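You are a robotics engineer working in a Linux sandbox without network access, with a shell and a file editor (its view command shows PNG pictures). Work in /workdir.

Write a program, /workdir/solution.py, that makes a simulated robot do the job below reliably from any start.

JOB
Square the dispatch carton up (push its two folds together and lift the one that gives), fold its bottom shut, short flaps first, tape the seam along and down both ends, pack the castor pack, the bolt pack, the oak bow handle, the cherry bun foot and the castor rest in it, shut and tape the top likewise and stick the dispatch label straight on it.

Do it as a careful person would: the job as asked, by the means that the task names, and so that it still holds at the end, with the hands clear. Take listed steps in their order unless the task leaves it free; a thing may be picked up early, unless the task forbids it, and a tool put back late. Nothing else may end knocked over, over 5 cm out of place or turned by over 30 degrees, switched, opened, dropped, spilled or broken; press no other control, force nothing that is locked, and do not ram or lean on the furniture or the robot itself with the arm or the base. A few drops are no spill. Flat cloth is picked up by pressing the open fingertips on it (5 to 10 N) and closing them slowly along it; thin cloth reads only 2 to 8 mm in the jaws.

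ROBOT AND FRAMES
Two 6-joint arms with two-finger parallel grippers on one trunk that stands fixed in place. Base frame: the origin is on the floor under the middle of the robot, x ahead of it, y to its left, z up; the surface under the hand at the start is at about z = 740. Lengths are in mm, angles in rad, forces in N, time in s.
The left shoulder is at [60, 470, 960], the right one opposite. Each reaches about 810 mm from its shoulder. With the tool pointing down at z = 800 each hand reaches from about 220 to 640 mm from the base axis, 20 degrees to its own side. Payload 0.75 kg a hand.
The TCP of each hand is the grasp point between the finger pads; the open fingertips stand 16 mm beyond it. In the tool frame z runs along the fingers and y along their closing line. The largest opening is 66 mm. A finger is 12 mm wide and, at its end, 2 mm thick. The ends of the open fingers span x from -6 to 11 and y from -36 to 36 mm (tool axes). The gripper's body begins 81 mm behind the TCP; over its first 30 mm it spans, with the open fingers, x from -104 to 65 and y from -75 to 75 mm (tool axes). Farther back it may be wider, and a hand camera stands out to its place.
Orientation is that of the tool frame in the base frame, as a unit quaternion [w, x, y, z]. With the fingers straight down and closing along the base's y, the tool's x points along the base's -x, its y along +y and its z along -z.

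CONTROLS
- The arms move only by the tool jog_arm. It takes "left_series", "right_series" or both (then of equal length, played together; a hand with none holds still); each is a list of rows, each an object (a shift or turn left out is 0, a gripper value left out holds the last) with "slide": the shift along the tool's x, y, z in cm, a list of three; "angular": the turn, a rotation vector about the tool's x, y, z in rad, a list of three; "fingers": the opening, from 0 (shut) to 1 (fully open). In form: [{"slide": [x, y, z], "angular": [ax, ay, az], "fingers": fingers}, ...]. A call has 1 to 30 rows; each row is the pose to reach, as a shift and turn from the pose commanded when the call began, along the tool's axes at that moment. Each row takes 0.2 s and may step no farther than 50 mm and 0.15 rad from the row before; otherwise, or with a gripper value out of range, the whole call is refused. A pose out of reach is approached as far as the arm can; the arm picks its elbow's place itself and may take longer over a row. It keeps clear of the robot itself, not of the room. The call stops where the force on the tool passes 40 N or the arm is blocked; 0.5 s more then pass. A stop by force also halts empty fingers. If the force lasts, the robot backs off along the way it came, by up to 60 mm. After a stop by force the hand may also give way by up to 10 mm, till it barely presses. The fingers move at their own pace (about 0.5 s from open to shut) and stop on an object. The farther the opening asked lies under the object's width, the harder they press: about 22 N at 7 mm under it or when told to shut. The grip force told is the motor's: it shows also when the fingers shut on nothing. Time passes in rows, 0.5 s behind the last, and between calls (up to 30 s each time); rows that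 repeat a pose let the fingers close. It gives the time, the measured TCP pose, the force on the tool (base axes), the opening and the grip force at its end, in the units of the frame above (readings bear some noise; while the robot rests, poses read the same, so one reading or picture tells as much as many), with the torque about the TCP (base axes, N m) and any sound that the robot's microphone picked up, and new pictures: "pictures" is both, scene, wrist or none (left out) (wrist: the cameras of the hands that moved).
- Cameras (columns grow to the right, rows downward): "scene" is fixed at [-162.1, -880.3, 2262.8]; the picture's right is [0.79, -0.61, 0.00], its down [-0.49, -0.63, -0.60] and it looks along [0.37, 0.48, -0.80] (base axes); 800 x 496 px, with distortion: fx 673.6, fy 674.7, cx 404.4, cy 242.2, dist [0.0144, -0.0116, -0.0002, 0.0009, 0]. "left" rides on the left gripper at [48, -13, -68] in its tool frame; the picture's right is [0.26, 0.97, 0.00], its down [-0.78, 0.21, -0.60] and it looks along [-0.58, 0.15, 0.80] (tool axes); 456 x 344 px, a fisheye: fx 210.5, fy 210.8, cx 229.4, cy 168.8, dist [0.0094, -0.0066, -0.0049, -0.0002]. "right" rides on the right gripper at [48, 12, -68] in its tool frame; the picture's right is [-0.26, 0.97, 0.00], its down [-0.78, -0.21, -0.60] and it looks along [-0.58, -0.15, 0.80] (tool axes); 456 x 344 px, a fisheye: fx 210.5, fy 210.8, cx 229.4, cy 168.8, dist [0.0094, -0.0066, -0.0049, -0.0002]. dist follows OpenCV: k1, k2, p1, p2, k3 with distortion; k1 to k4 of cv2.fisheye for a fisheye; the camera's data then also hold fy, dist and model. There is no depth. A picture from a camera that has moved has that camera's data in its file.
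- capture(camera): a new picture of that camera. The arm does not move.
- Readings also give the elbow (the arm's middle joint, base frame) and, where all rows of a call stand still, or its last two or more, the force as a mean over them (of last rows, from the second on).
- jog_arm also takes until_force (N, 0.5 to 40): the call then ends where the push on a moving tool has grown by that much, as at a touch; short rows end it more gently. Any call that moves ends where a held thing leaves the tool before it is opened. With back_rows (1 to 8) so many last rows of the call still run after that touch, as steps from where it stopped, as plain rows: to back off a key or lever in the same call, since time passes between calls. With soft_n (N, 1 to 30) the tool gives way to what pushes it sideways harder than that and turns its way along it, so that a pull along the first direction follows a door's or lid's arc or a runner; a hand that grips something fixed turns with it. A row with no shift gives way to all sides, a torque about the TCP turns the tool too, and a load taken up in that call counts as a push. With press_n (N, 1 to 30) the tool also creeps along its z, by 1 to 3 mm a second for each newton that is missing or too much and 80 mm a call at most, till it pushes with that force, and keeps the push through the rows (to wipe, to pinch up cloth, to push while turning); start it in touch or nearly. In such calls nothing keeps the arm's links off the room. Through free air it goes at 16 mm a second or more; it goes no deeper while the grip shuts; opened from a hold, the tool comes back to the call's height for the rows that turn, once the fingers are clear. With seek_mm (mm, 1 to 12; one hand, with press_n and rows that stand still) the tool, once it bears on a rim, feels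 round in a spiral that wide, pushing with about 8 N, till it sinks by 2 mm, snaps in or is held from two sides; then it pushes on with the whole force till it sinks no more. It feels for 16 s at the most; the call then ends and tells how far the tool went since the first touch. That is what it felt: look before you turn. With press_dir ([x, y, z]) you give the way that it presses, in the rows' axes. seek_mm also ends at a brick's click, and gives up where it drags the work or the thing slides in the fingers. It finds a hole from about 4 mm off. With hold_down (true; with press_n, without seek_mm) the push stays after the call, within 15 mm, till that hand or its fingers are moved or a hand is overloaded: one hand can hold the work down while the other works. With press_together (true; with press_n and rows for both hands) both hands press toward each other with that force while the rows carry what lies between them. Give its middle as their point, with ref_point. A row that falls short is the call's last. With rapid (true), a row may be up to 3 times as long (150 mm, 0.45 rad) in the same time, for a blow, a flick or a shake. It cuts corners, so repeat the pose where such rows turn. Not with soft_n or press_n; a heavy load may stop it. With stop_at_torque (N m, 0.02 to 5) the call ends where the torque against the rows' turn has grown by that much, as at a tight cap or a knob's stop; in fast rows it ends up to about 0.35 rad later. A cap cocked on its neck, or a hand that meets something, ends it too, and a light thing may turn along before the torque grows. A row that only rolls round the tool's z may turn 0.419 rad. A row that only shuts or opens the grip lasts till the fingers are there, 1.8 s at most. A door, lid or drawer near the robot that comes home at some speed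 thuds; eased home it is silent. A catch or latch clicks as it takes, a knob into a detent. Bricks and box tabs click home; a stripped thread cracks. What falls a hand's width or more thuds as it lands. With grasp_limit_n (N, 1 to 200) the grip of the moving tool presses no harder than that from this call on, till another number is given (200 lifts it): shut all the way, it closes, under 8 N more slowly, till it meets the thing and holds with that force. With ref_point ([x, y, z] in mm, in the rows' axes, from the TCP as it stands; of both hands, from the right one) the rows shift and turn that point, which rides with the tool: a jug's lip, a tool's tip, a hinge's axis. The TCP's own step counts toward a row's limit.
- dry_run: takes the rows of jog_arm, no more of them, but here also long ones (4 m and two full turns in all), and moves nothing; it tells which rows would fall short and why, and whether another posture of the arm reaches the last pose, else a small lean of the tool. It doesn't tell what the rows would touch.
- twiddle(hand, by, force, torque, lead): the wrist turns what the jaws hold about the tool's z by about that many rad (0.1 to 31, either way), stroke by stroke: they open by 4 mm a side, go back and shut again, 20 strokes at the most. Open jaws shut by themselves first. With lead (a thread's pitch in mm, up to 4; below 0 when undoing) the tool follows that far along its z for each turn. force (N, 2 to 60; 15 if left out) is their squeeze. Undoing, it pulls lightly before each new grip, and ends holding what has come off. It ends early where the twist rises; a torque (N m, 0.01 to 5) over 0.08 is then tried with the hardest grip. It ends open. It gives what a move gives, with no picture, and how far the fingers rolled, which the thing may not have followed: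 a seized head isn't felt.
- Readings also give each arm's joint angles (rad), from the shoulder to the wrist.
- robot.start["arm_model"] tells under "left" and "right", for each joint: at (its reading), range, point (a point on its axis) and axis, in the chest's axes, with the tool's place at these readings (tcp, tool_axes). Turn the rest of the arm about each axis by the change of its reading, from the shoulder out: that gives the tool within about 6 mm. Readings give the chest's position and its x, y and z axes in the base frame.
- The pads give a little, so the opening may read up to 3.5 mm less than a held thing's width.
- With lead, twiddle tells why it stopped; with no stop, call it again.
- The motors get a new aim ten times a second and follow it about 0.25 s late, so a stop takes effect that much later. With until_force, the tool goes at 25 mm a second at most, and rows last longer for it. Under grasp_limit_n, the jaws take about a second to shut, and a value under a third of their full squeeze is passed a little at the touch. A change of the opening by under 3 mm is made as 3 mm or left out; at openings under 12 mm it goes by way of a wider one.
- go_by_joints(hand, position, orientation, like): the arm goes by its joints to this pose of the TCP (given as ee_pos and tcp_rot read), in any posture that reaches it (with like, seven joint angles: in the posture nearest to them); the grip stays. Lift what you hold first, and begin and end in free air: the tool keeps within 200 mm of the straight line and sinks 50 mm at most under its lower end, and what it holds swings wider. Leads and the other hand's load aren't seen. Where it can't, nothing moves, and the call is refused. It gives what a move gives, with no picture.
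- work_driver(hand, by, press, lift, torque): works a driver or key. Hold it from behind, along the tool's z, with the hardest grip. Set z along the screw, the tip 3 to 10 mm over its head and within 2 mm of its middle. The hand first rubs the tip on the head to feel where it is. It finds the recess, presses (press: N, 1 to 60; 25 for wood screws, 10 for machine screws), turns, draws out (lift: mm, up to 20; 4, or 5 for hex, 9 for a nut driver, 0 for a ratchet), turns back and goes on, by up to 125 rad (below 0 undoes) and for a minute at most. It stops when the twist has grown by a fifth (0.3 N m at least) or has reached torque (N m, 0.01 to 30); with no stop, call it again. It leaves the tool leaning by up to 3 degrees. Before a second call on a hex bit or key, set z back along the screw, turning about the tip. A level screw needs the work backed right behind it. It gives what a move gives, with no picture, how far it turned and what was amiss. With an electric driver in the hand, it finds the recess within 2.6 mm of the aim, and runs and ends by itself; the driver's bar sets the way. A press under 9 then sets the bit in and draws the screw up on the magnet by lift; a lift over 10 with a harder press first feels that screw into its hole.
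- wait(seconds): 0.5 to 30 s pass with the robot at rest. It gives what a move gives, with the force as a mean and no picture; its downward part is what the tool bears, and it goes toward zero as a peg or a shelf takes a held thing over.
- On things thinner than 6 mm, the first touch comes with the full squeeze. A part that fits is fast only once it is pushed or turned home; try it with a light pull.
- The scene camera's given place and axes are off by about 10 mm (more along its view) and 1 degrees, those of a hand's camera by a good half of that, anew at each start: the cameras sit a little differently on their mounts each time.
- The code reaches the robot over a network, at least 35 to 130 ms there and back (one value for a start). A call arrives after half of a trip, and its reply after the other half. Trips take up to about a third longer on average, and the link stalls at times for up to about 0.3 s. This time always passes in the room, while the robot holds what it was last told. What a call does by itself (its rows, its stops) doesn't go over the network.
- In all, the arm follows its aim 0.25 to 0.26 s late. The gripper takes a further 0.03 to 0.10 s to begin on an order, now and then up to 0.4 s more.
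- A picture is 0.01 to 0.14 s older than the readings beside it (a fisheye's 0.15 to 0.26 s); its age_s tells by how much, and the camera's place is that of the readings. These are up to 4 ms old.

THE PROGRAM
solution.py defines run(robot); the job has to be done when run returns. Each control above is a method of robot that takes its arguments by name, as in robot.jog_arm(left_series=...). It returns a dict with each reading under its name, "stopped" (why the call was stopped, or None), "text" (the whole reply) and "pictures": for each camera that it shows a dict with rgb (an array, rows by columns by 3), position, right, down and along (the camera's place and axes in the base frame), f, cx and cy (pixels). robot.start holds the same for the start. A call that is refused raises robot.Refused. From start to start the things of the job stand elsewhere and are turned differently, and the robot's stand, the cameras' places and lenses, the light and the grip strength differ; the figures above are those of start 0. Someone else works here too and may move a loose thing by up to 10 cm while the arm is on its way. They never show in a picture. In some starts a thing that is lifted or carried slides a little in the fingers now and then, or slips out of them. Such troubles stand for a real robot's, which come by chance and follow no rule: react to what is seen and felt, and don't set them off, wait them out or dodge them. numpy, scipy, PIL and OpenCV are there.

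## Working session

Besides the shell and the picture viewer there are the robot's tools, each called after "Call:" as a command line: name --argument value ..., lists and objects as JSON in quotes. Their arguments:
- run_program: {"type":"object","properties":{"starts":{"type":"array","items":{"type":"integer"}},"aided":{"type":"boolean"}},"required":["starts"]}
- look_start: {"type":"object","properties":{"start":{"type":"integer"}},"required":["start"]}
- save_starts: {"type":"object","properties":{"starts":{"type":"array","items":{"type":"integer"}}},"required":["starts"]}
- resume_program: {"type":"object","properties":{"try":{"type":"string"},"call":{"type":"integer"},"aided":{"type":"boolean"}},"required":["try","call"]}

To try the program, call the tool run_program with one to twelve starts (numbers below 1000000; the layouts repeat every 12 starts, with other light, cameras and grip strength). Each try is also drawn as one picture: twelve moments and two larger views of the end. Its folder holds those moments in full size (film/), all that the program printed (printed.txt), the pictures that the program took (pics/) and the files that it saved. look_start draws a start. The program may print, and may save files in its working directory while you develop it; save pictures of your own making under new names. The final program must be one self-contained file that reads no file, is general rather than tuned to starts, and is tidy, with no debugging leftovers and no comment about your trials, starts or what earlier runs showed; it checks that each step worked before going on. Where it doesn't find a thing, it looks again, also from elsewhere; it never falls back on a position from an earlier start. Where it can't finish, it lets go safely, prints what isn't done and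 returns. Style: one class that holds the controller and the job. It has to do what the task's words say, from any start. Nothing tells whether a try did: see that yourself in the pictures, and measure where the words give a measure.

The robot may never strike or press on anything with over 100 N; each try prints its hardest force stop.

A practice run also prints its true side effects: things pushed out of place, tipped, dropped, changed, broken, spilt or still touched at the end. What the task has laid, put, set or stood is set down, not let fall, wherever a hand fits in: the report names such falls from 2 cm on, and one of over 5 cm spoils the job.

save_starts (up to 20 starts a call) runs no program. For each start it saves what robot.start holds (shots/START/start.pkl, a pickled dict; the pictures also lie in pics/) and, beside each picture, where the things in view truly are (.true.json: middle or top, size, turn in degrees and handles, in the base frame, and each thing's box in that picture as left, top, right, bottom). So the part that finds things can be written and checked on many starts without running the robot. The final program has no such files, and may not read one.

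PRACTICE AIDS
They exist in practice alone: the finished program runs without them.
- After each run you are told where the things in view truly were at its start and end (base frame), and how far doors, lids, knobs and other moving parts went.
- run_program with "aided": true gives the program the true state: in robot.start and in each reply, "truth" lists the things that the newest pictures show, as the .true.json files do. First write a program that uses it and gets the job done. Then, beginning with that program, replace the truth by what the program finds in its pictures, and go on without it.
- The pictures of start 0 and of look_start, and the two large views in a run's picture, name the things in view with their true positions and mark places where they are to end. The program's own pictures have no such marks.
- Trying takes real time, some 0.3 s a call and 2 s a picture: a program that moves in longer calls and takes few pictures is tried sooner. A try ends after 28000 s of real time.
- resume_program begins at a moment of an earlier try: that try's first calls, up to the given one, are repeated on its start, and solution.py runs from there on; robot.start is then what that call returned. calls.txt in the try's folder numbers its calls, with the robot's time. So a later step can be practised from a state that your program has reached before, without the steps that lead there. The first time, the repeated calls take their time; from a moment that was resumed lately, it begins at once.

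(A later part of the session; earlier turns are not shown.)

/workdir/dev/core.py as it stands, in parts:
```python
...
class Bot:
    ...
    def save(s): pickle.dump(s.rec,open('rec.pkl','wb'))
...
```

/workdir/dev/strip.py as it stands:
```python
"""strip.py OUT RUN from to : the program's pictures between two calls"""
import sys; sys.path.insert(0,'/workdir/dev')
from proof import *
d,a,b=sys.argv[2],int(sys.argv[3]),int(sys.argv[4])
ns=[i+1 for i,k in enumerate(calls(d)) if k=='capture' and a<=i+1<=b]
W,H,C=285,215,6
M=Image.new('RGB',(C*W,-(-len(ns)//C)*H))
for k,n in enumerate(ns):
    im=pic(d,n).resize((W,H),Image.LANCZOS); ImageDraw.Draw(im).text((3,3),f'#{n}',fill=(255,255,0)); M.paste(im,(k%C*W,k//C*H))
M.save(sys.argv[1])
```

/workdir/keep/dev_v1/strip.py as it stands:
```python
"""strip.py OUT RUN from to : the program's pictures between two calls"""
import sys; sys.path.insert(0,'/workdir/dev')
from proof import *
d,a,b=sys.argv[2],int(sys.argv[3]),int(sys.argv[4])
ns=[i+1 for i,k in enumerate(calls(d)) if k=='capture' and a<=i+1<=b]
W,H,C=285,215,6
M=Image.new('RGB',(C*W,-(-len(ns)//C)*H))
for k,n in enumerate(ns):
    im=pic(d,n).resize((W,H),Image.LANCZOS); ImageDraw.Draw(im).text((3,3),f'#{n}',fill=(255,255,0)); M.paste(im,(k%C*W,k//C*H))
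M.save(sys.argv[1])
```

View /tmp/pa.png

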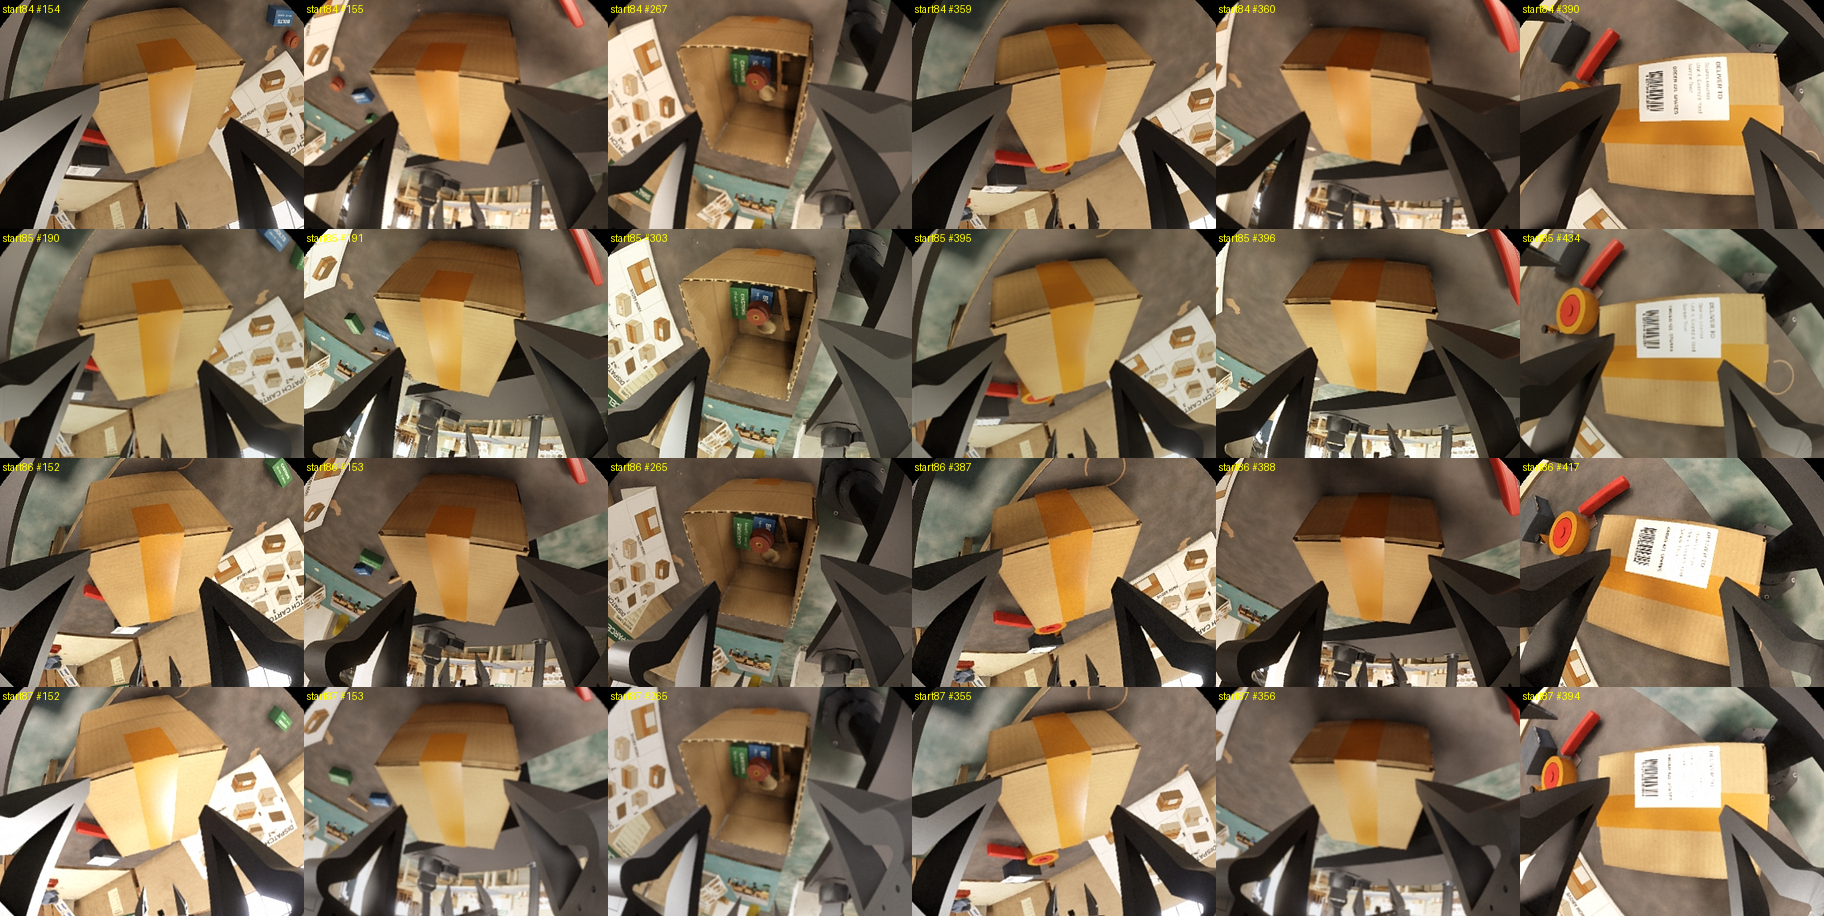

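View /tmp/pb.png

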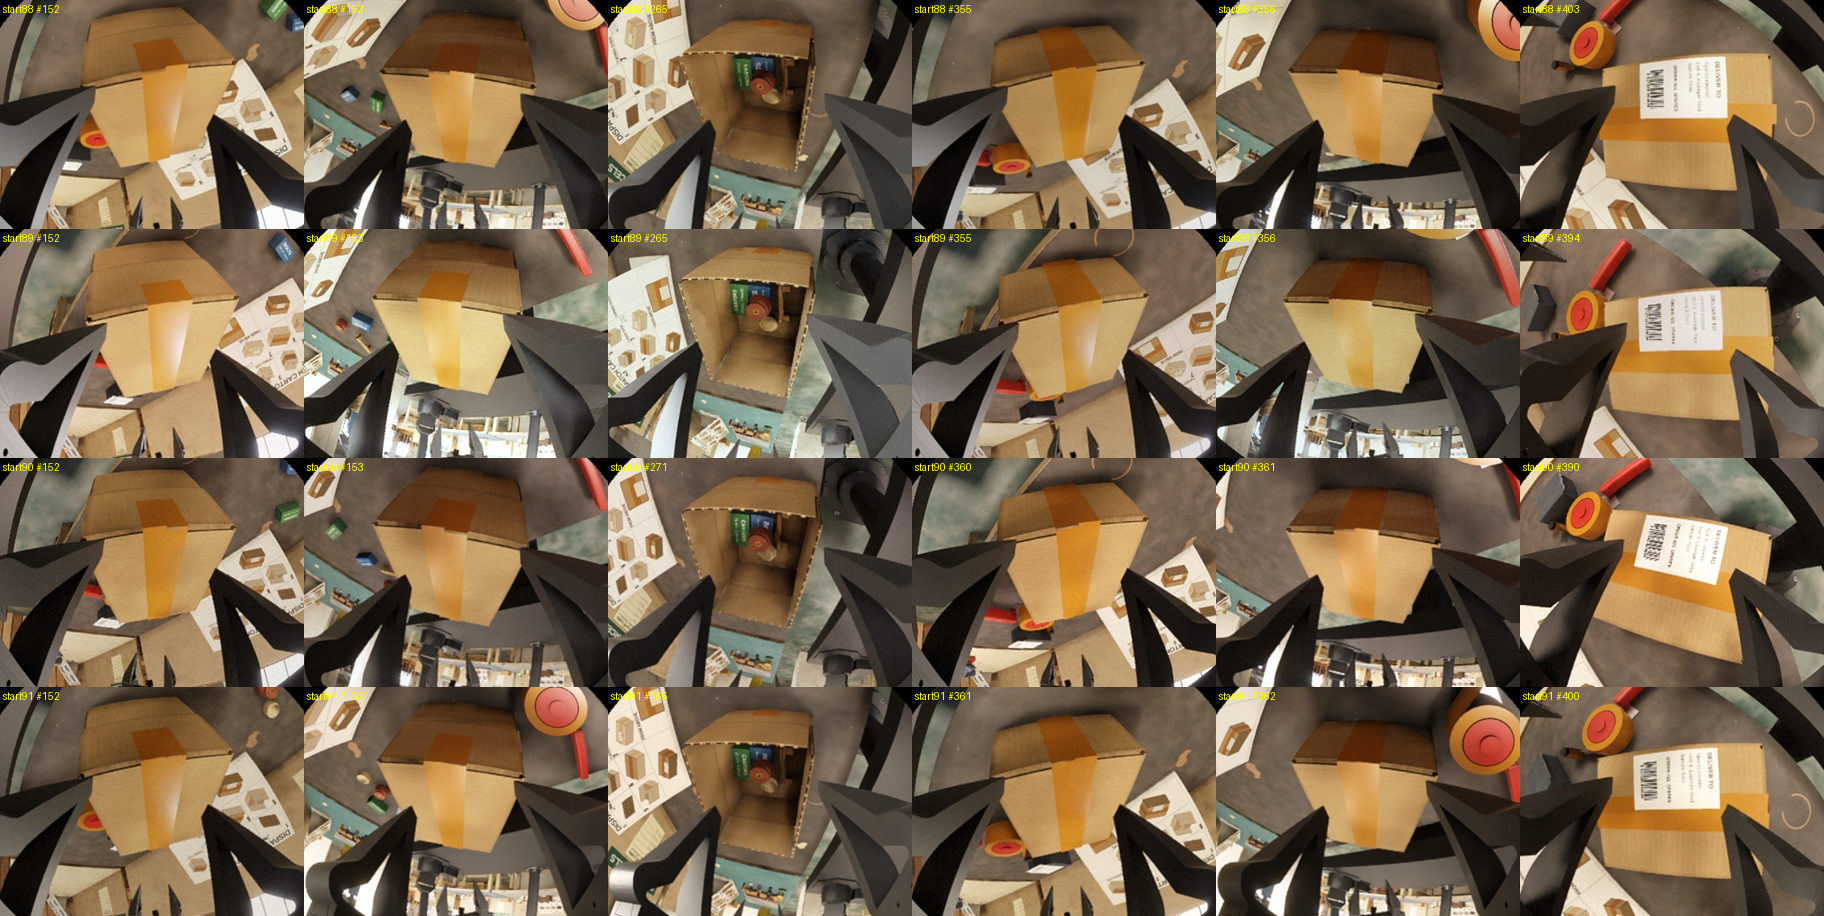

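View /tmp/pc.png

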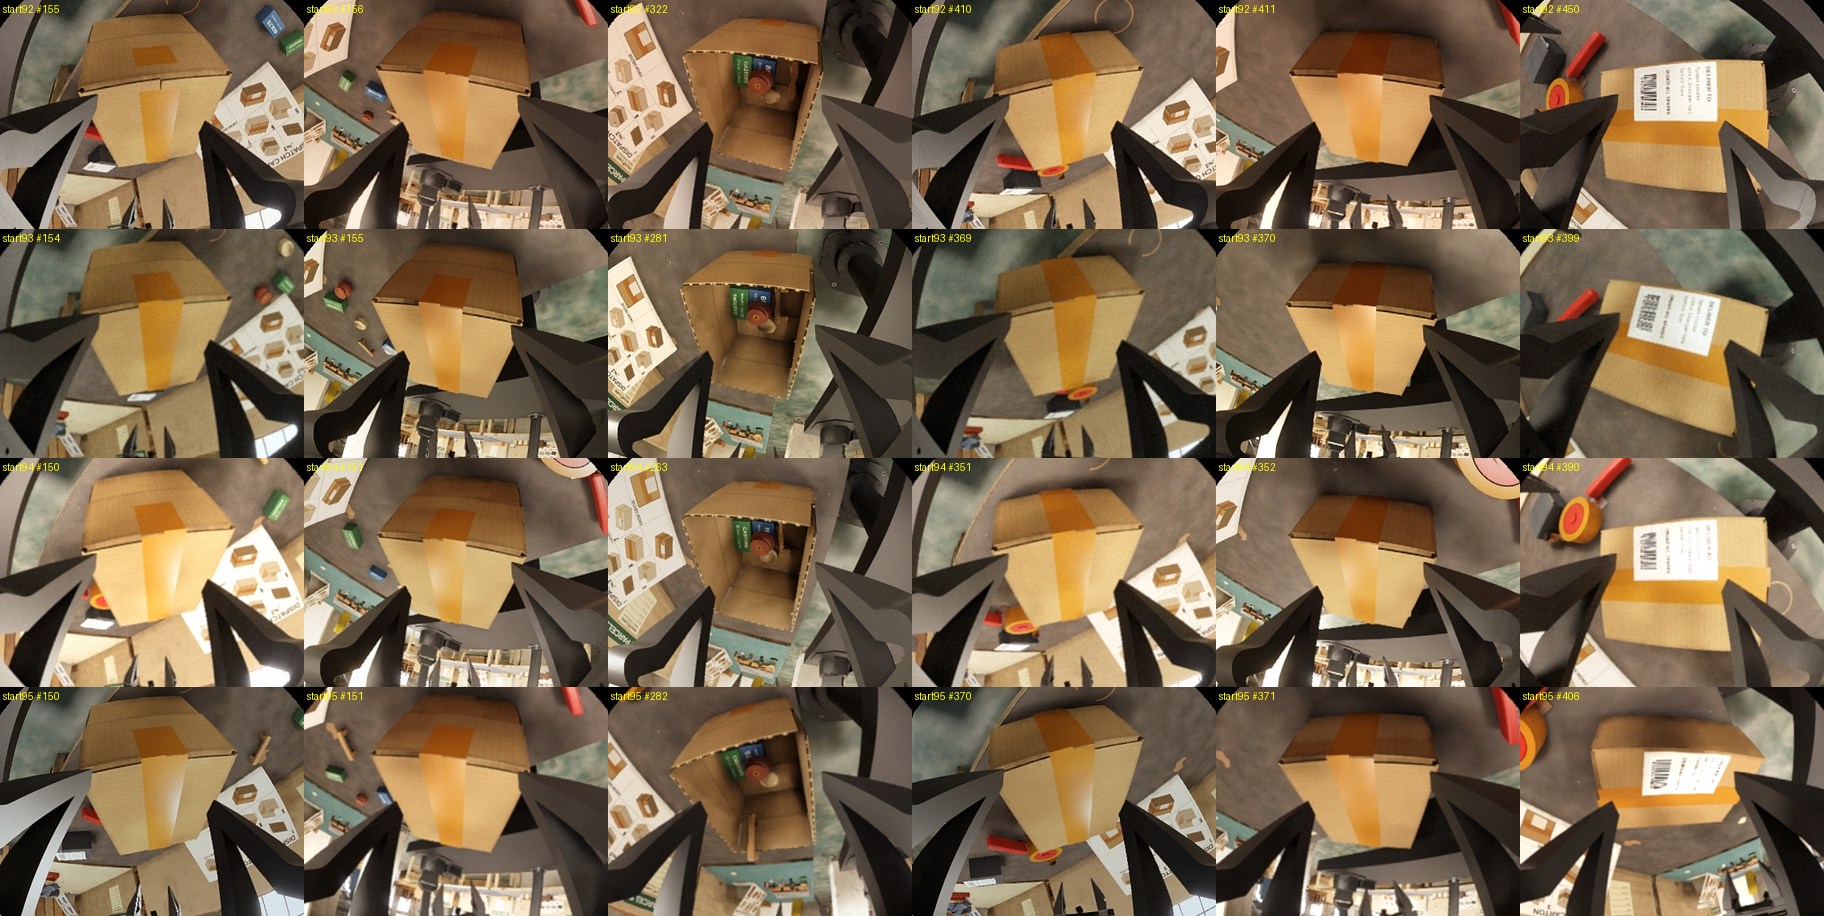

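```bash
cd /workdir && cat dev/p1.py
```

```text
class CartonJob:
    """The controller of both arms and the job that they do."""

    def __init__(self, robot):
        self.robot = robot
        self.now = dict(robot.start)
        self.offset = {h: np.zeros(6) for h in HANDS}     # joint zeros, rad
        self.mount = {h: np.zeros(6) for h in HANDS}      # camera mount errors, mm and mrad
        self.lead = {h: np.zeros(6) for h in HANDS}       # friction that is being made up for
        self.trim = {h: np.zeros(6) for h in HANDS}
        self.load = {h: None for h in HANDS}              # weight in N and its place in the tool
        self.carried = {h: [] for h in HANDS}             # outline of the load, in the tool
        self.contact = {h: np.zeros(3) for h in HANDS}    # where in the tool a push acts
        self.box = vec(440, -40, 90)                      # x, y and heading of the carton's seam
        self.rack = 0.0                                   # by how much it is out of square
        self.roll = None                                  # about the seam; 0 is upright, None flat
        self.bends = np.zeros((2, 2))                     # bottom and top: short and long flaps
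        self.former = None                                # roll and bends before an unchecked step
        self.flat = None                                  # the carton's pose while it is flat
        self.gun = self.gun_grip = None                   # the gun's roller in the tool, and its seat
        self.gun_rest = self.gun_park = None              # poses: where it belongs, where it waits
        self.label_roll = 0                               # of the hand that holds the label
        self.label_laid = False
        self.spots = {}                                   # where the items were last seen
        self.packed = {}                                  # those in the carton, with their heights
        self.heard = []                                   # the tape's sounds so far
        self.flaws = []                                   # what has not been done properly
        self.lens, self.sent, self.plan, self.goal = {}, {}, {}, {}
        for h in HANDS:
            (p, R), picture = self.read_pose(h), robot.start["pictures"][h]
            u, _, w = np.linalg.svd(R.T @ vec(picture["right"], picture["down"], picture["along"]).T)
            self.lens[h] = R.T @ (vec(*picture["position"]) - p), u @ w
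            self.take_as_is(h)
        self.init_job()

    # ------------------------------------------------------------ readings

    def read_pose(self, h):
        w, x, y, z = self.now[h + "_tcp_rot"]
        return vec(*self.now[h + "_ee_pos"]), Rotation.from_quat([x, y, z, w]).as_matrix()

    def read_joints(self, h):
        told = np.delete(vec(*self.now[h + "_joint angles"]), 2)
        return self.nearest(h, *self.read_pose(h), told, strict=False)

    def joints(self, h):
        q = self.read_joints(h)
        return q + self.offset[h] + FLEX * forward(h, q)[3]

    def pose(self, h):
        """Where the TCP truly is."""
        return forward(h, self.joints(h))[:2]

    def tip(self, h):
        p, R = self.pose(h)
        return p + TIP * R[:, 2]

    def width(self, h):
        return float(self.now[h + "_grip_width"])

    def force(self, h):
        return vec(*self.now[h + "_force"])

    def holds(self, h):
        return len(self.carried[h]) > 0

    def forget_load(self, h):
        self.load[h], self.carried[h], self.contact[h] = None, [], np.zeros(3)

    def on_box(self, point):
        """A point in the standing carton's frame: along the seam, across it and over the rim."""
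        return Rz(-self.box[2]) @ (point - vec(*self.box[:2], TABLE + self.rim))

    @property
    def rim(self):
        """Height of the standing carton's upper flaps when they are shut."""
        return CENTRE_HEIGHT[self.roll] + 51

    @property
    def upper(self):
        """Which end of the standing carton is up: 0 the bottom, 1 the top."""
        return int(self.roll == 0)

    @property
    def solids(self):
        return carton(np.r_[self.box, self.rack], self.roll, self.bends)

    @property
    def bulk(self):
        """Half length, half width and height of the room that the carton takes."""
        if self.roll is None:
            return np.zeros(3)
        return np.abs((np.vstack(self.solids) - vec(*self.box[:2], TABLE)) @ Rz(self.box[2])).max(0)

    # ------------------------------------------------------------ motion

    @staticmethod
    def nearest(h, p, R, q, strict=True):
        found = [q + wrap(k - q, 2 * np.pi) for k in inverse(h, p, R)]
        if found:
            return min(found, key=lambda k: np.abs(k - q).sum())
        if strict:
            raise Trouble(f"the {h} hand cannot reach {np.round(p)}")
        return q

    def take_as_is(self, h):
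        """After a stop the robot holds the measured pose: plan on from there."""
        q = self.read_joints(h)
        self.sent[h] = forward(h, q - SAG * forward(h, q)[3])[:2]
        self.plan[h] = self.joints(h)
        opening = self.goal[h][2] if h in self.goal else FULL_OPEN
        self.goal[h] = (*self.pose(h), opening, np.zeros(3))
        self.lead[h] = np.zeros(6)

    def command(self, h, q, push):
        """The pose to ask for so that the soft joints come to q and the tool pushes so."""
        _, R, J, weight = forward(h, q)
        self.lead[h] = np.clip(self.lead[h] + 3 * (q - self.plan[h]), -FRICTION, FRICTION)
        self.plan[h] = q
        wrench = np.r_[push, np.cross(R @ self.contact[h], push) / 1000]
        if self.load[h]:
            newton, place = self.load[h]
            wrench = wrench + newton * np.r_[Z, np.cross(R @ place, Z) / 1000]
        q = q - self.offset[h] - (FLEX + SAG) * weight + J.T @ wrench / STIFFNESS
        q = np.clip(q + self.lead[h] + self.trim[h], JOINT_LOW + 0.02, JOINT_HIGH - 0.02)
        return forward(h, q)[:2]

    def call(self, name, **args):
        try:
            reply = getattr(self.robot, name)(**args)
        except self.robot.Refused as refusal:
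            raise Trouble(f"a move was refused: {refusal}") from refusal
        self.now.update(reply)
        self.heard += [sound for sound in (reply.get("heard") or "").split(", ") if sound in ("rip", "snap")]
        return reply

    def play(self, paths, hold=0, **options):
        """Run rows (p, R, opening, push) of true poses."""
        count = max(len(path) for path in paths.values()) + hold
        solved = {}
        for h, path in paths.items():
            q, solved[h] = self.plan[h], []
            for way in path + path[-1:] * (count - len(path)):
                q = self.nearest(h, way[0], way[1], q)
                if joint_margin(q - self.offset[h]) < -0.03:
                    raise Trouble(f"the {h} arm cannot turn far enough at {np.round(way[0])}")
                solved[h].append((q, way))
        rows = {h: [] for h in paths}
        last = {h: self.sent[h] for h in paths}
        for k in range(count):
            spin = max(np.abs(solved[h][k][0] - self.plan[h]).max() for h in paths)
            poses = {h: self.command(h, solved[h][k][0], solved[h][k][1][3]) for h in paths}
            n = max(int(spin / 0.22) + 1, *(self.steps(last[h], poses[h], 49, 0.148) for h in paths))
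            for h in paths:
                self.goal[h] = solved[h][k][1]
                rows[h] += [(*self.between(last[h], poses[h], (i + 1) / n), self.goal[h][2])
                            for i in range(n)]
            last = poses
        for k in range(0, len(next(iter(rows.values()))), 30):
            series = {}
            for h in paths:
                p0, R0 = self.sent[h]
                series[h + "_series"] = [
                    {"slide": (R0.T @ (p - p0) / 10).tolist(), "angular": rotvec(R0.T @ R).tolist(),
                     "fingers": float(np.clip(g / FULL_OPEN, 0, 1))} for p, R, g in rows[h][k:k + 30]]
            reply = self.call("jog_arm", **series, **options)
            for h in paths:
                self.sent[h] = rows[h][k:k + 30][-1][:2]
            if reply["stopped"] or "out of reach" in reply["text"]:
                for h in paths:
                    self.take_as_is(h)
                    gripping = self.width(h) > 5 and self.now[h + "_finger_force"] > 3
                    if f"({h} hand): the held thing left" in reply["text"] and not gripping:
                        self.forget_load(h)
                raise Trouble(f"a move ended early: {reply['stopped'] or 'the arm fell short'}")
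        for h in paths:
            self.plan[h] = self.nearest(h, *self.goal[h][:2], self.joints(h))

    @staticmethod
    def steps(a, b, shift, turn):
        return max(1, int(np.ceil(max(norm(b[0] - a[0]) / shift, norm(rotvec(b[1] @ a[1].T)) / turn))))

    @staticmethod
    def between(a, b, k):
        return a[0] + k * (b[0] - a[0]), rot(k * rotvec(b[1] @ a[1].T)) @ a[1]

    def move(self, ways, step=36, **options):
        """Straight lines through waypoints (p, R, opening, push); the hands keep in step.
        An opening that is left out stays as it is, a push that is left out is none."""
        paths, last = {h: [] for h in ways}, {h: self.goal[h] for h in ways}
        for k in range(max(len(w) for w in ways.values())):
            ahead = {}
            for h, w in ways.items():
                p, R, g, push = (*w[min(k, len(w) - 1)], None, None)[:4]
                ahead[h] = (vec(*p), R, last[h][2] if g is None else g,
                            np.zeros(3) if push is None else vec(*push))
            n = max(max(self.steps(last[h], ahead[h], step, min(0.12, step / 150)),
                        int(norm(ahead[h][3] - last[h][3]) * 2 / step)) for h in ways)
            for h, (_, _, g, push) in ahead.items():
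                paths[h] += [(*self.between(last[h], ahead[h], i / n), g,
                              last[h][3] + (push - last[h][3]) * i / n) for i in range(1, n + 1)]
            last = ahead
        return self.play(paths, **options)

    def give(self, h, way, direction):
        """By how many mm a newton along a direction pushes the hand from a pose."""
        J = forward(h, self.nearest(h, *way[:2], self.plan[h], strict=False))[2][:3]
        return 1000 * norm(J / STIFFNESS @ J.T @ direction)

    def make_up(self, h, along=(1, 1, 0)):
        """Add what the hand has fallen short of its goal to all further commands."""
        miss = (self.goal[h][0] - self.pose(h)[0]) * along / 1000
        self.trim[h] += np.linalg.lstsq(forward(h, self.plan[h])[2], np.r_[miss, 0, 0, 0], rcond=0.02)[0]

    def posture(self, h, ways):
        """How well the arm can run through poses, the joint angles to begin with, and how far
        the joints then stay from their limits."""
        best, route = (-10.0, None, -9.0), ways[:1]
        for a, b in zip(ways, ways[1:]):
            n = self.steps(a, b, 60, 0.2)
            route += [self.between(a, b, k / n) for k in range(1, n + 1)]
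        for first in inverse(h, *ways[0][:2]):
            q, margin = first, 0.25
            for way in route:
                reached = self.nearest(h, way[0], way[1], q, strict=False)
                margin, q = min(margin, joint_margin(reached - self.offset[h]) - 9 * (reached is q)), reached
            merit = margin - 0.3 * (margin < 0) - 0.03 * np.abs(first - self.plan[h]).max() - 0.02 * abs(first[3])
            best = max(best, (merit, first, margin), key=lambda b: b[0])
        return best

    def clearance(self, h, postures):
        """How far a hand and what it carries stay from the carton and the things on the table."""
        shape = np.vstack([HAND_OUTLINE, *self.carried[h]])
        points = np.vstack([p + shape @ R.T for p, R, _, _ in (forward(h, q) for q in postures)])
        return min(gap(points, self.box, self.bulk), points[:, 2].min() - TABLE - 65)

    def swing(self, ways, hold=0, tries=3):
        """Go through free air, along lines of the joints that arch over what is in the way,
        to each hand's first waypoint, in the posture that suits the further ones."""
        arcs, n = {}, 1
        for h, way in ways.items():
            start, end = self.plan[h], self.posture(h, way)[1]
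            if end is None or joint_margin(end - self.offset[h]) < -0.03:
                raise Trouble(f"the {h} hand cannot reach {np.round(way[0][0])}")
            wanted = min(25, self.clearance(h, (start, end)) - 3)
            for arch in np.arange(0, 0.61, 0.1):
                def arc(k, start=start, end=end, arch=arch):
                    return start + (end - start) * k - vec(0, arch, 0, 0, 0, 0) * np.sin(np.pi * k)
                if self.clearance(h, map(arc, np.linspace(0, 1, 16))) > wanted:
                    break
            probe = [forward(h, arc(k / 8)) for k in range(9)]
            n = max(n, int(np.abs(end - start).max() / 0.2) + 1,
                    *(-(-self.steps(a, b, 44 / 20, 0.135 / 20) * 8 // 20) for a, b in zip(probe, probe[1:])))
            arcs[h] = arc, (*way[0], self.goal[h][2])[2]
        try:
            self.play({h: [(*forward(h, arc(k / n))[:2], opening, np.zeros(3)) for k in range(1, n + 1)]
                       for h, (arc, opening) in arcs.items()}, hold)
        except Trouble:
            # Rows can stall where a wrist is straight; a joint move gets through there.
            if not tries or self.now["stopped"] or min(abs(self.plan[h][4]) for h in ways) > 0.25:
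                raise
            for h, (arc, _) in arcs.items():
                self.jump(h, self.plan[h], arc(1)[4])
            self.swing(ways, hold, tries - 1)

    def jump(self, h, q, side=0):
        """The robot's own joint move, which also makes the commanded pose known. A wrist that is
        nearly straight is bent, to the given side."""
        if abs(q[4]) < 0.25:
            q = np.r_[q[:4], np.copysign(0.3, side or q[4]), q[5]]
        p, R = self.command(h, q, np.zeros(3))
        x, y, z, w = Rotation.from_matrix(R).as_quat().tolist()
        reply = self.call("go_by_joints", hand=h, position=p.tolist(), orientation=[w, x, y, z],
                          like=np.insert(q, 2, 0).tolist())
        self.sent[h], self.goal[h] = (p, R), (*forward(h, q)[:2], self.goal[h][2], np.zeros(3))
        if reply["stopped"]:
            self.take_as_is(h)

    def draw_back(self):
        """Raise both hands out of whatever they are at."""
        for _ in range(3):
            paths = {}
            for h in HANDS:
                self.trim[h] = np.zeros(6)
                self.plan[h] = q = self.joints(h)
                paths[h] = [(*forward(h, q)[:2], self.goal[h][2], np.zeros(3))] * 2
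                while paths[h][-1][0][2] < 1090 and len(paths[h]) < 30:
                    p, R, *rest = paths[h][-1]
                    up = self.nearest(h, p + 20 * Z, R, q, strict=False)
                    straight = joint_margin(up) > 0.05 and 0 < np.abs(up - q).max() < 0.2
                    q = up if straight else q - vec(0, 0.05, 0, 0, 0, 0)
                    paths[h].append((*forward(h, q)[:2], *rest))
            with suppress(Trouble):
                self.play(paths)
                break
        for h in HANDS:
            with suppress(Trouble):
                self.jump(h, self.joints(h))

    def stand_aside(self, h):
        """Turn a raised arm outward, out of the other's way."""
        p, R = self.goal[h][:2]
        turn = Rz(SIDE[h] * max(0, -20 - SIDE[h] * heading(p - shoulder(h))))
        self.swing({h: [(shoulder(h) + turn @ (p - shoulder(h)), turn @ R)]})

    def break_off(self, trouble):
        self.P('  !!', trouble)
        print(f"Setback at {self.now['t']:.0f} s: {trouble}.")
        self.draw_back()

    def attempt(self, step, *args):
        """Do a step; where it goes wrong, draw back and look at the carton."""
        try:
            step(*args)
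        except Trouble as trouble:
            self.break_off(trouble)
            self.find_box()

    def insist(self, step, *args, tries=3):
        """Do a step; where it goes wrong, draw back and begin it anew."""
        for left in reversed(range(tries)):
            try:
                return step(*args)
            except Trouble as trouble:
                self.break_off(trouble)
                if not left:
                    raise
                self.find_box()

    def grip(self, openings, rows=3, **options):
        return self.play({h: [(*self.goal[h][:2], g, self.goal[h][3])] * rows
                          for h, g in openings.items()}, **options)

    # ------------------------------------------------------------ cameras

    def as_view(self, h, picture):
        q = self.read_joints(h)
        return dict({k: picture[k] for k in ("rgb", "f", "fy", "cx", "cy", "dist")},
                    hand=h, q=q + FLEX * forward(h, q)[3], opening=self.width(h), seat=self.lens[h])

    def look(self, h):
        return self.as_view(h, self.call("capture", camera=h)["pictures"][h])

    def view_pose(self, h, target, eye, head, up=10):
        """Tool pose that has the camera at eye, with target a little over the picture's middle
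        and the picture's lower edge toward the heading."""
        place, looks = self.lens[h]
        R = axes(target - eye, Rz(head) @ X) @ Rx(-up) @ looks.T
        return eye - R @ place, R
```

```bash
cd /workdir && cat runs/108_start95/printed.txt; sed -n 225,300p runs/108_start95/calls.txt | cut -c1-160; cat dev/p6.py
```

```text
Setback at 458 s: a move ended early: stopped in row 8 (left hand): the held thing left the tool; the commanded pose is now the measured one.
Setback at 768 s: the left hand cannot reach [ 435. -135.  874.].
Setback at 779 s: the left hand cannot reach [ 435. -136.  874.].
Setback at 787 s: the left hand cannot reach [ 435. -136.  874.].
Not done: stopped because the left hand cannot reach [ 435. -136.  874.]; still to do: label it.
225 443.6 s jog_arm
226 443.7 s capture
227 446.3 s jog_arm
228 451.5 s jog_arm
229 452.8 s jog_arm
230 455.4 s jog_arm
231 455.4 s capture
232 458.2 s jog_arm
233 460.4 s jog_arm
234 461.2 s go_by_joints
235 461.9 s go_by_joints
236 463.7 s jog_arm
237 463.8 s capture
238 463.8 s capture
239 466.5 s jog_arm
240 466.5 s capture
241 468.3 s jog_arm
242 468.4 s capture
243 476.3 s jog_arm
244 476.3 s capture
245 484.4 s jog_arm
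246 484.4 s capture
247 493.9 s jog_arm
248 493.9 s capture
249 502.5 s jog_arm
250 502.5 s capture
251 512.1 s jog_arm
252 512.2 s capture
253 514.0 s jog_arm
254 516.8 s jog_arm
255 518.1 s jog_arm
256 520.1 s jog_arm
257 520.1 s capture
258 523.3 s jog_arm
259 525.4 s jog_arm
260 527.0 s jog_arm
261 527.9 s jog_arm
262 529.3 s jog_arm
263 530.9 s jog_arm
264 533.2 s jog_arm
265 536.4 s jog_arm
266 536.4 s capture
267 538.4 s jog_arm
268 541.2 s jog_arm
269 542.5 s jog_arm
270 544.5 s jog_arm
271 544.5 s capture
272 547.2 s jog_arm
273 549.7 s jog_arm
274 551.9 s jog_arm
275 552.8 s jog_arm
276 554.2 s jog_arm
277 555.7 s jog_arm
278 558.8 s jog_arm
279 560.1 s jog_arm
280 561.6 s jog_arm
281 561.7 s capture
282 561.7 s capture
283 567.0 s jog_arm
284 571.8 s jog_arm
285 578.4 s wait
286 581.3 s jog_arm
287 585.0 s jog_arm
288 585.0 s capture
289 585.0 s capture
290 591.8 s jog_arm
291 592.8 s jog_arm
292 594.1 s jog_arm
293 596.5 s jog_arm
294 597.3 s jog_arm
295 598.8 s jog_arm
296 604.9 s jog_arm
297 604.9 s capture
298 605.0 s capture
299 609.4 s jog_arm
300 610.4 s jog_arm

    # ------------------------------------------------------------ packing

    def fit_item(self, cams, item, x, span):
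        def model(x):
            return lying(item.shape, x)

        middle = vec(*x[:2], TABLE + item.size[2] / 2)
        cams = [cam for cam in cams if sample(cam["mask"], project(cam, middle[None]))[0] > 0.5] or cams
        x = search(cams, model, x, item.tint, span, [0] if item.round else range(0, 180, 12))
        scale = min(cam["f"] / norm(cam["p"] - middle) for cam in cams)
        reaches = np.unique(np.maximum(scale * vec(0, 3.5, 7, 14), 3).round())[::-1]
        x, share = fit(cams, model, x, item.tint, vec(20, 20, 0.1 if item.round else 20), reaches, 4)
        return x, share - 0.1 / len(cams) ** 2

    def spot_item(self, cams, item):
        """The place on the table that looks most like an item, and how well it fits."""
        spots = grid(np.arange(200, 800, 8), np.arange(-150, 620, 8), [TABLE + 25])
        spots = spots[[gap(spot[None], self.box, self.bulk) > 15 and norm(spot - shoulder("left")) < 840
                       for spot in spots]]
        ring, score = lathe((item.size[0] / 2 + 14, 0))[::2], 0
        for cam in cams:
            image = tinted(cam["rgb"], item.tint, 2)
            around = np.percentile(sample(image, project(cam, spots[:, None] + ring)), 65, axis=1)
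            score = np.maximum(score, sample(image * cam["mask"], project(cam, spots)) - np.maximum(around, 0))
        found = [(None, 0)]
        while len(found) < 9 and score.max() > 22:
            peak = spots[score.argmax()]
            score[np.linalg.norm(spots - peak, axis=1) < 45] = 0
            found.append(self.fit_item(cams, item, np.r_[peak[:2], 0], item.size[0] / 2))
        self.cands = sorted(found, key=lambda f: -f[1])[:3]
        return max(found, key=lambda f: f[1])

    def survey(self, items):
        """Look over the table's left part till the first of these items is found."""
        cams = []
        for target, eye in (((430, 330), (390, 330, 1100)), ((600, 260), (500, 260, 1080)),
                            ((350, 250), (330, 300, 1060)), ((480, 450), (420, 430, 1080)),
                            ((620, 80), (500, 180, 1100)), ((250, 120), (280, 220, 1080))):
            cam, = self.peek(vec(*target, TABLE), {"left": vec(*eye)}, 18)
            cams.append(dict(cam, mask=cam["mask"] * ~fill(cam, self.solids, 5)))
            if len(cams) < 2:
                continue
            for item in items:
                spot, share = self.spot_item(cams, item)
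                self.spots[item.name] = spot if share > 0.62 - 0.03 * len(cams) else None
            if self.spots[items[0].name] is not None:
                return

    def best_grasp(self, item, spot):
        """How good the best grasp of an item is, its two poses above and round the item, and where
        the middle of the item's underside then lies in the tool."""
        high = 10 + min(12, item.size[2] / 3)
        others = [(self.spots[other.name], other.size * (0.5, 0.5, 1)) for other in ITEMS
                  if other.name != item.name and self.spots.get(other.name) is not None]
        options = []
        for head in spot[2] + np.arange(0, 360, 20 if item.round else 180):
            for side in (0,) if item.round else (0, -12, 12):
                R = Rz(head) @ Rx(side) @ leaning(0, item.lean)
                p = vec(*spot[:2], TABLE + high) - 6 * R[:, 2]
                ways, hand = [(p - 75 * R[:, 2], R), (p, R)], p + HAND_OUTLINE @ R.T
                room = min([20, gap(hand, self.box, self.bulk), *(gap(hand, *other) for other in others)])
                merit = self.posture("left", ways)[0]
                options.append((merit - abs(side) / 200 + (room - 20) / 100, merit > 0.03, ways))
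        _, possible, ways = max(options, key=lambda option: option[0] + option[1])
        return possible, ways, 6 * Z - high * leaning(0, item.lean)[2]

    def pull_closer(self, item, spot, far):
        """Bring an item from the edge of the reach to where the hand can take it from above: a pack
        that lies crosswise is raked by its far edge, anything else is gripped."""
        h, out = "left", heading(spot[:2] - shoulder("left")[:2])
        askew = 0 if item.round else wrap(spot[2] - out, 180)
        rake = item.size[1] > 30 and abs(askew) > 50
        turn = wrap(askew + 90, 180) if rake else askew - np.clip(askew, -30, 30) * (item.size[1] < 30)
        ahead, back = Rz(out + turn) @ X, -far * Rz(out) @ X
        tip = vec(*spot[:2], TABLE + 12) + rake * (ahead * (item.size[1] / 2 + 4) + (item.size[2] - 12) * Z)
        for lean in range(12, 41, 2):
            R = Rz(out + turn) @ Rx(-min(10, lean - 12) * sind(turn)) @ leaning(0, lean)
            if self.posture(h, [at_tip(tip + 45 * Z, R), at_tip(tip, R)])[0] > 0.05:
                break
        self.P('pull', item.name, rake, lean, turn, far)
        opening, push = (36, -4 * Z) if rake else (FULL_OPEN, None)
        self.swing({h: [at_tip(tip + 90 * Z - 25 * ahead, R, opening), at_tip(tip, R), at_tip(tip + back, R)]})
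        self.move({h: [at_tip(tip + 45 * Z, R)]}, step=20)
        self.move({h: [at_tip(tip, R, opening, push)]}, step=12)
        if not rake:
            self.grip({h: 0}, 6, grasp_limit_n=GENTLE)
        self.move({h: [at_tip(tip + back, R, None, push)]}, step=12)
        self.grip({h: opening})
        self.move({h: [at_tip(tip + back + 90 * Z, R)]}, step=20)
        return spot + back

    def close_in(self, item):
        """Bring the hand over an item, where a close look confirms it; returns the item as it lies."""
        h, spot = "left", self.spots[item.name]
        for _ in range(5):
            possible, ways, _ = self.best_grasp(item, spot)
            if not possible:
                home = unit(shoulder(h) * (1, 1, 0) - spot * (1, 1, 0))
                far = next((far for far in range(10, 200, 10) if self.best_grasp(item, spot + far * home)[0]), 150)
                spot = self.pull_closer(item, spot, far + 15)
                continue
            self.swing({h: [(*ways[0], FULL_OPEN), ways[1]]}, hold=1)
            before, cams = spot, [self.sight(h)]
            spot, share = self.fit_item(cams, item, before, 36)
            if item.boxy and share < 0.65:
                other, rival = self.fit_item(cams, item.tipped, before, 36)
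                if rival > max(0.6, share + 0.1):
                    item, spot, share = item.tipped, other, rival
            if share < 0.45:
                raise Trouble(f"the {item.name} is not where it was")
            possible, (_, (_, R)), _ = self.best_grasp(item, spot)
            if possible and norm(spot[:2] - before[:2]) < 15 and norm(rotvec(R @ self.goal[h][1].T)) < 1:
                self.spots[item.name] = spot
                return item
        raise Trouble(f"the {item.name} is out of reach")

    def pick(self, item):
        h, (_, (above, (p, R)), sole) = "left", self.best_grasp(item, self.spots[item.name])
        self.move({h: [above, (p, R)]}, step=15)
        if self.pose(h)[0][2] > p[2] + 8:
            raise Trouble(f"a finger came down on the {item.name}")
        self.grip({h: 0}, 6, grasp_limit_n=GENTLE)
        self.P('   grip %.1f' % self.width(h), self.now['left_finger_force'], self.pose(h)[0] - p)
        if abs(self.width(h) - item.grip) > 7:
            self.grip({h: FULL_OPEN})
            raise Trouble(f"the {item.name} was not gripped properly")
        self.carried[h] = sole + grid([-55, 55], [-25, 25], [0])
        self.move({h: [(p + 60 * Z, R)]}, step=15)

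    def stow(self, item):
        """Set the held item down in the carton. The gripper's rail has to stay in the middle of the
        opening, so the hand tilts to reach the sides."""
        h, (along, across), base, half = "left", item.place, self.packed.get(item.on, 0), item.size[1] / 2
        sole = self.carried[h].mean(0)
        rail = vec(0, 0, -96) - sole
        tilt = min(range(36), key=lambda t: abs(norm(rail) * sind(t) + half * (1 - cosd(t)) - abs(across)))

        def way(k, up):
            R = Rx(k * tilt * np.sign(across)) @ leaning(180, 24 + k * (lean - 24))
            bottom = vec(k * along, -(R @ rail)[1], FLOOR + base + half * sind(tilt) + up)
            return self.finger(bottom + R @ (TIP * Z - sole), R, None)

        def shove(across, up):
            return self.finger((along, across, FLOOR + up), Rx(across / 2.1) @ leaning(180, 20))

        over, lean = self.rim + FLAP + 20 - base, item.lean
        p, R = self.goal[h][:2]
        home = shoulder(h)[:2] - p[:2]
        self.move({h: [(vec(*(p[:2] + unit(home) * max(0, norm(home) - 480)), way(0, over)[0][2]), R)]}, step=25)
        if not self.fit_box([self.sight("right")]):
            self.find_box()
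        while lean < item.lean + 10 and self.posture(h, [way(1, 95 - base), way(1, -3)])[2] < 0.04:
            lean += 2
        self.swing({h: [way(0, over)[:2], way(1, 0)]})
        self.move({h: [way(1, 95 - base)]}, step=15)
        self.make_up(h)
        self.move({h: [way(1, 15)]}, step=10)
        width = self.width(h)
        if width < item.grip - 8:
            raise Trouble(f"the {item.name} has slipped out")
        with suppress(Trouble):         # touching down can shift the item in the fingers, which ends the move
            self.move({h: [way(1, -3)]}, step=10)
        self.P('   down', self.pose(h)[0] - way(1, -3)[0])
        self.grip({h: min(FULL_OPEN, width + 12)})
        self.forget_load(h)
        self.packed[item.name] = item.size[2]
        p, R = self.goal[h][:2]
        self.move({h: [(p - 32 * R[:, 2], R), way(1, 50)]}, step=15)
        if item.shoved_to:
            edge = item.shoved_to + half + 6
            self.move({h: [shove(*at) for at in ((20, 60), (60, 50), (60, 16), (edge, 16), (edge + 12, 50))]}, step=12)
        self.move({h: [way(1, 95 - base), way(0, over)]}, step=15)
        self.trim[h] = np.zeros(6)
        self.P(self.n, item.name, IT(self))

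    def pack_item(self, item):
        """An item that has slipped out over the carton and is nowhere on the table is in the carton."""
        h, over = "left", False
        for attempt in range(6):
            try:
                if not self.holds(h):
                    if attempt or self.spots.get(item.name) is None:
                        self.survey(ITEMS[len(self.packed):])
                    if self.spots[item.name] is None:
                        if over:
                            self.packed[item.name] = item.size[2]
                        break
                    item = self.close_in(item)
                    self.pick(item)
                self.stow(item)
            except Trouble as trouble:
                over = gap(self.tip(h)[None], self.box, self.bulk + 100 * Z) < 0
                self.break_off(trouble)
                if self.width(h) < item.grip - 8:
                    self.forget_load(h)
                self.find_box()
            if item.name in self.packed:
                break
        if item.name not in self.packed:
            raise Trouble(f"the {item.name} could not be packed")
        self.spots[item.name] = None

    def pack(self):
        self.bring_to(MIDDLE)
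        for item in ITEMS:
            self.pack_item(item)
        self.grip({"left": FULL_OPEN}, 1, grasp_limit_n=200)
        self.find_box()
```

```bash
cd /workdir && python3 dev/strip.py /tmp/s95.png runs/108_start95 224 283; ls runs/108_start95 runs/108_start95/pics | head -120; grep -n "ITEMS" -A8 dev/p0.py | head -60
```

```text
runs/108_start95:
calls.txt
film
film.png
pics
printed.txt
solution.py

runs/108_start95/pics:
000_left.json
000_left.png
000_right.json
000_right.png
000_scene.json
000_scene.png
005_left.json
005_left.png
006_right.json
006_right.png
008_left.json
008_left.png
009_right.json
009_right.png
012_left.json
012_left.png
013_right.json
013_right.png
015_left.json
015_left.png
016_right.json
016_right.png
019_left.json
019_left.png
020_right.json
020_right.png
022_left.json
022_left.png
023_right.json
023_right.png
026_left.json
026_left.png
027_right.json
027_right.png
030_right.json
030_right.png
032_left.json
032_left.png
033_right.json
033_right.png
061_left.json
061_left.png
062_right.json
062_right.png
075_left.json
075_left.png
076_right.json
076_right.png
084_left.json
084_left.png
085_right.json
085_right.png
097_left.json
097_left.png
098_right.json
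098_right.png
121_left.json
121_left.png
122_right.json
122_right.png
124_right.json
124_right.png
127_right.json
127_right.png
129_right.json
129_right.png
133_right.json
133_right.png
136_left.json
136_left.png
141_right.json
141_right.png
148_right.json
148_right.png
150_right.json
150_right.png
155_right.json
155_right.png
157_right.json
157_right.png
160_right.json
160_right.png
168_right.json
168_right.png
176_left.json
176_left.png
177_right.json
177_right.png
179_left.json
179_left.png
180_right.json
180_right.png
183_left.json
183_left.png
192_left.json
192_left.png
193_right.json
193_right.png
205_left.json
205_left.png
206_right.json
206_right.png
217_left.json
217_left.png
218_right.json
218_right.png
220_left.json
220_left.png
222_left.json
222_left.png
224_left.json
378:ITEMS = (Item("castor pack", [block(85, 45, 34)], (-0.7, 1.4, -0.7), 44, (-2, -60)),
379-         Item("bolt pack", [block(75, 48, 30)], (-1, 0, 1), 47, (-4, 7), 12, -16),
380-         Item("oak bow handle", [block(110, 14, 12) + 18 * Z, *(block(16, 16, 18) + s * X for s in (-40, 40))],
381-              TAN, 14, (-2, 62), 18),
382-         Item("cherry bun foot", [lathe((20, 0), (27, 10), (27, 20), (22, 38))], (1.3, -2, 0.7), 53, (-1, -12),
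383-              on="bolt pack"),
384-         Item("castor rest", [lathe((25, 0), (24, 19))], (0.25, 0.25, 0), 48, (68, 0), -15))
385-FLOOR, GENTLE = 7.5, 8              # the carton's inner floor, and a grip that lets nothing shoot out
386-
```

View /tmp/s95.png

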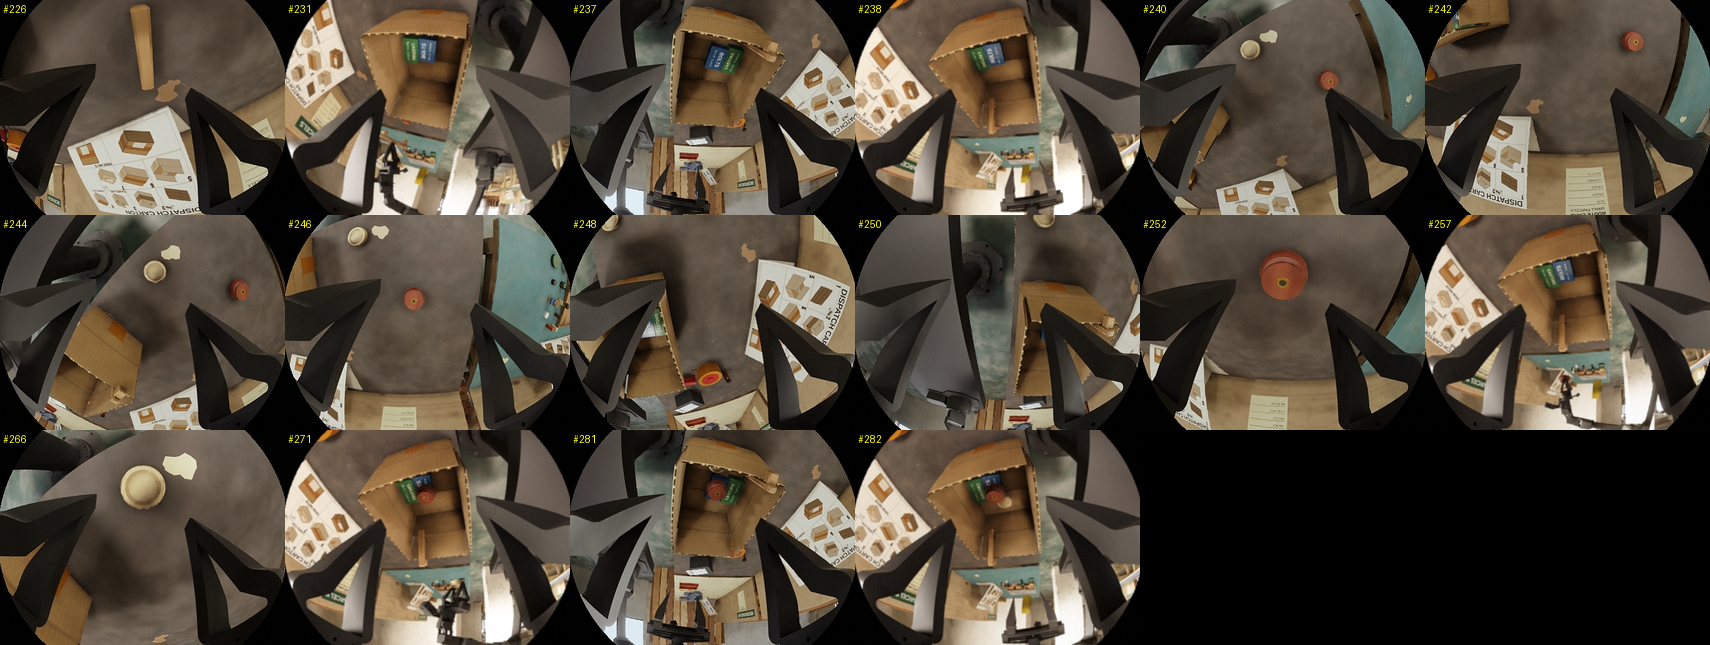

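```bash
cd /workdir && python3 dev/strip.py /tmp/s95.png runs/108_start95 281 345; python3 - <<'E'
from PIL import Image
a=[Image.open(f'/workdir/runs/108_start95/pics/{n}.png').resize((912,688)) for n in ('237_left','238_right')]
im=Image.new('RGB',(1824,688)); im.paste(a[0],(0,0)); im.paste(a[1],(912,0)); im.save('/tmp/s95b.png')
E
```

```text
Traceback (most recent call last):
  File "<stdin>", line 2, in <module>
FileNotFoundError: [Errno 2] No such file or directory: '/workdir/runs/108_start95/pics/237_left.png'
```

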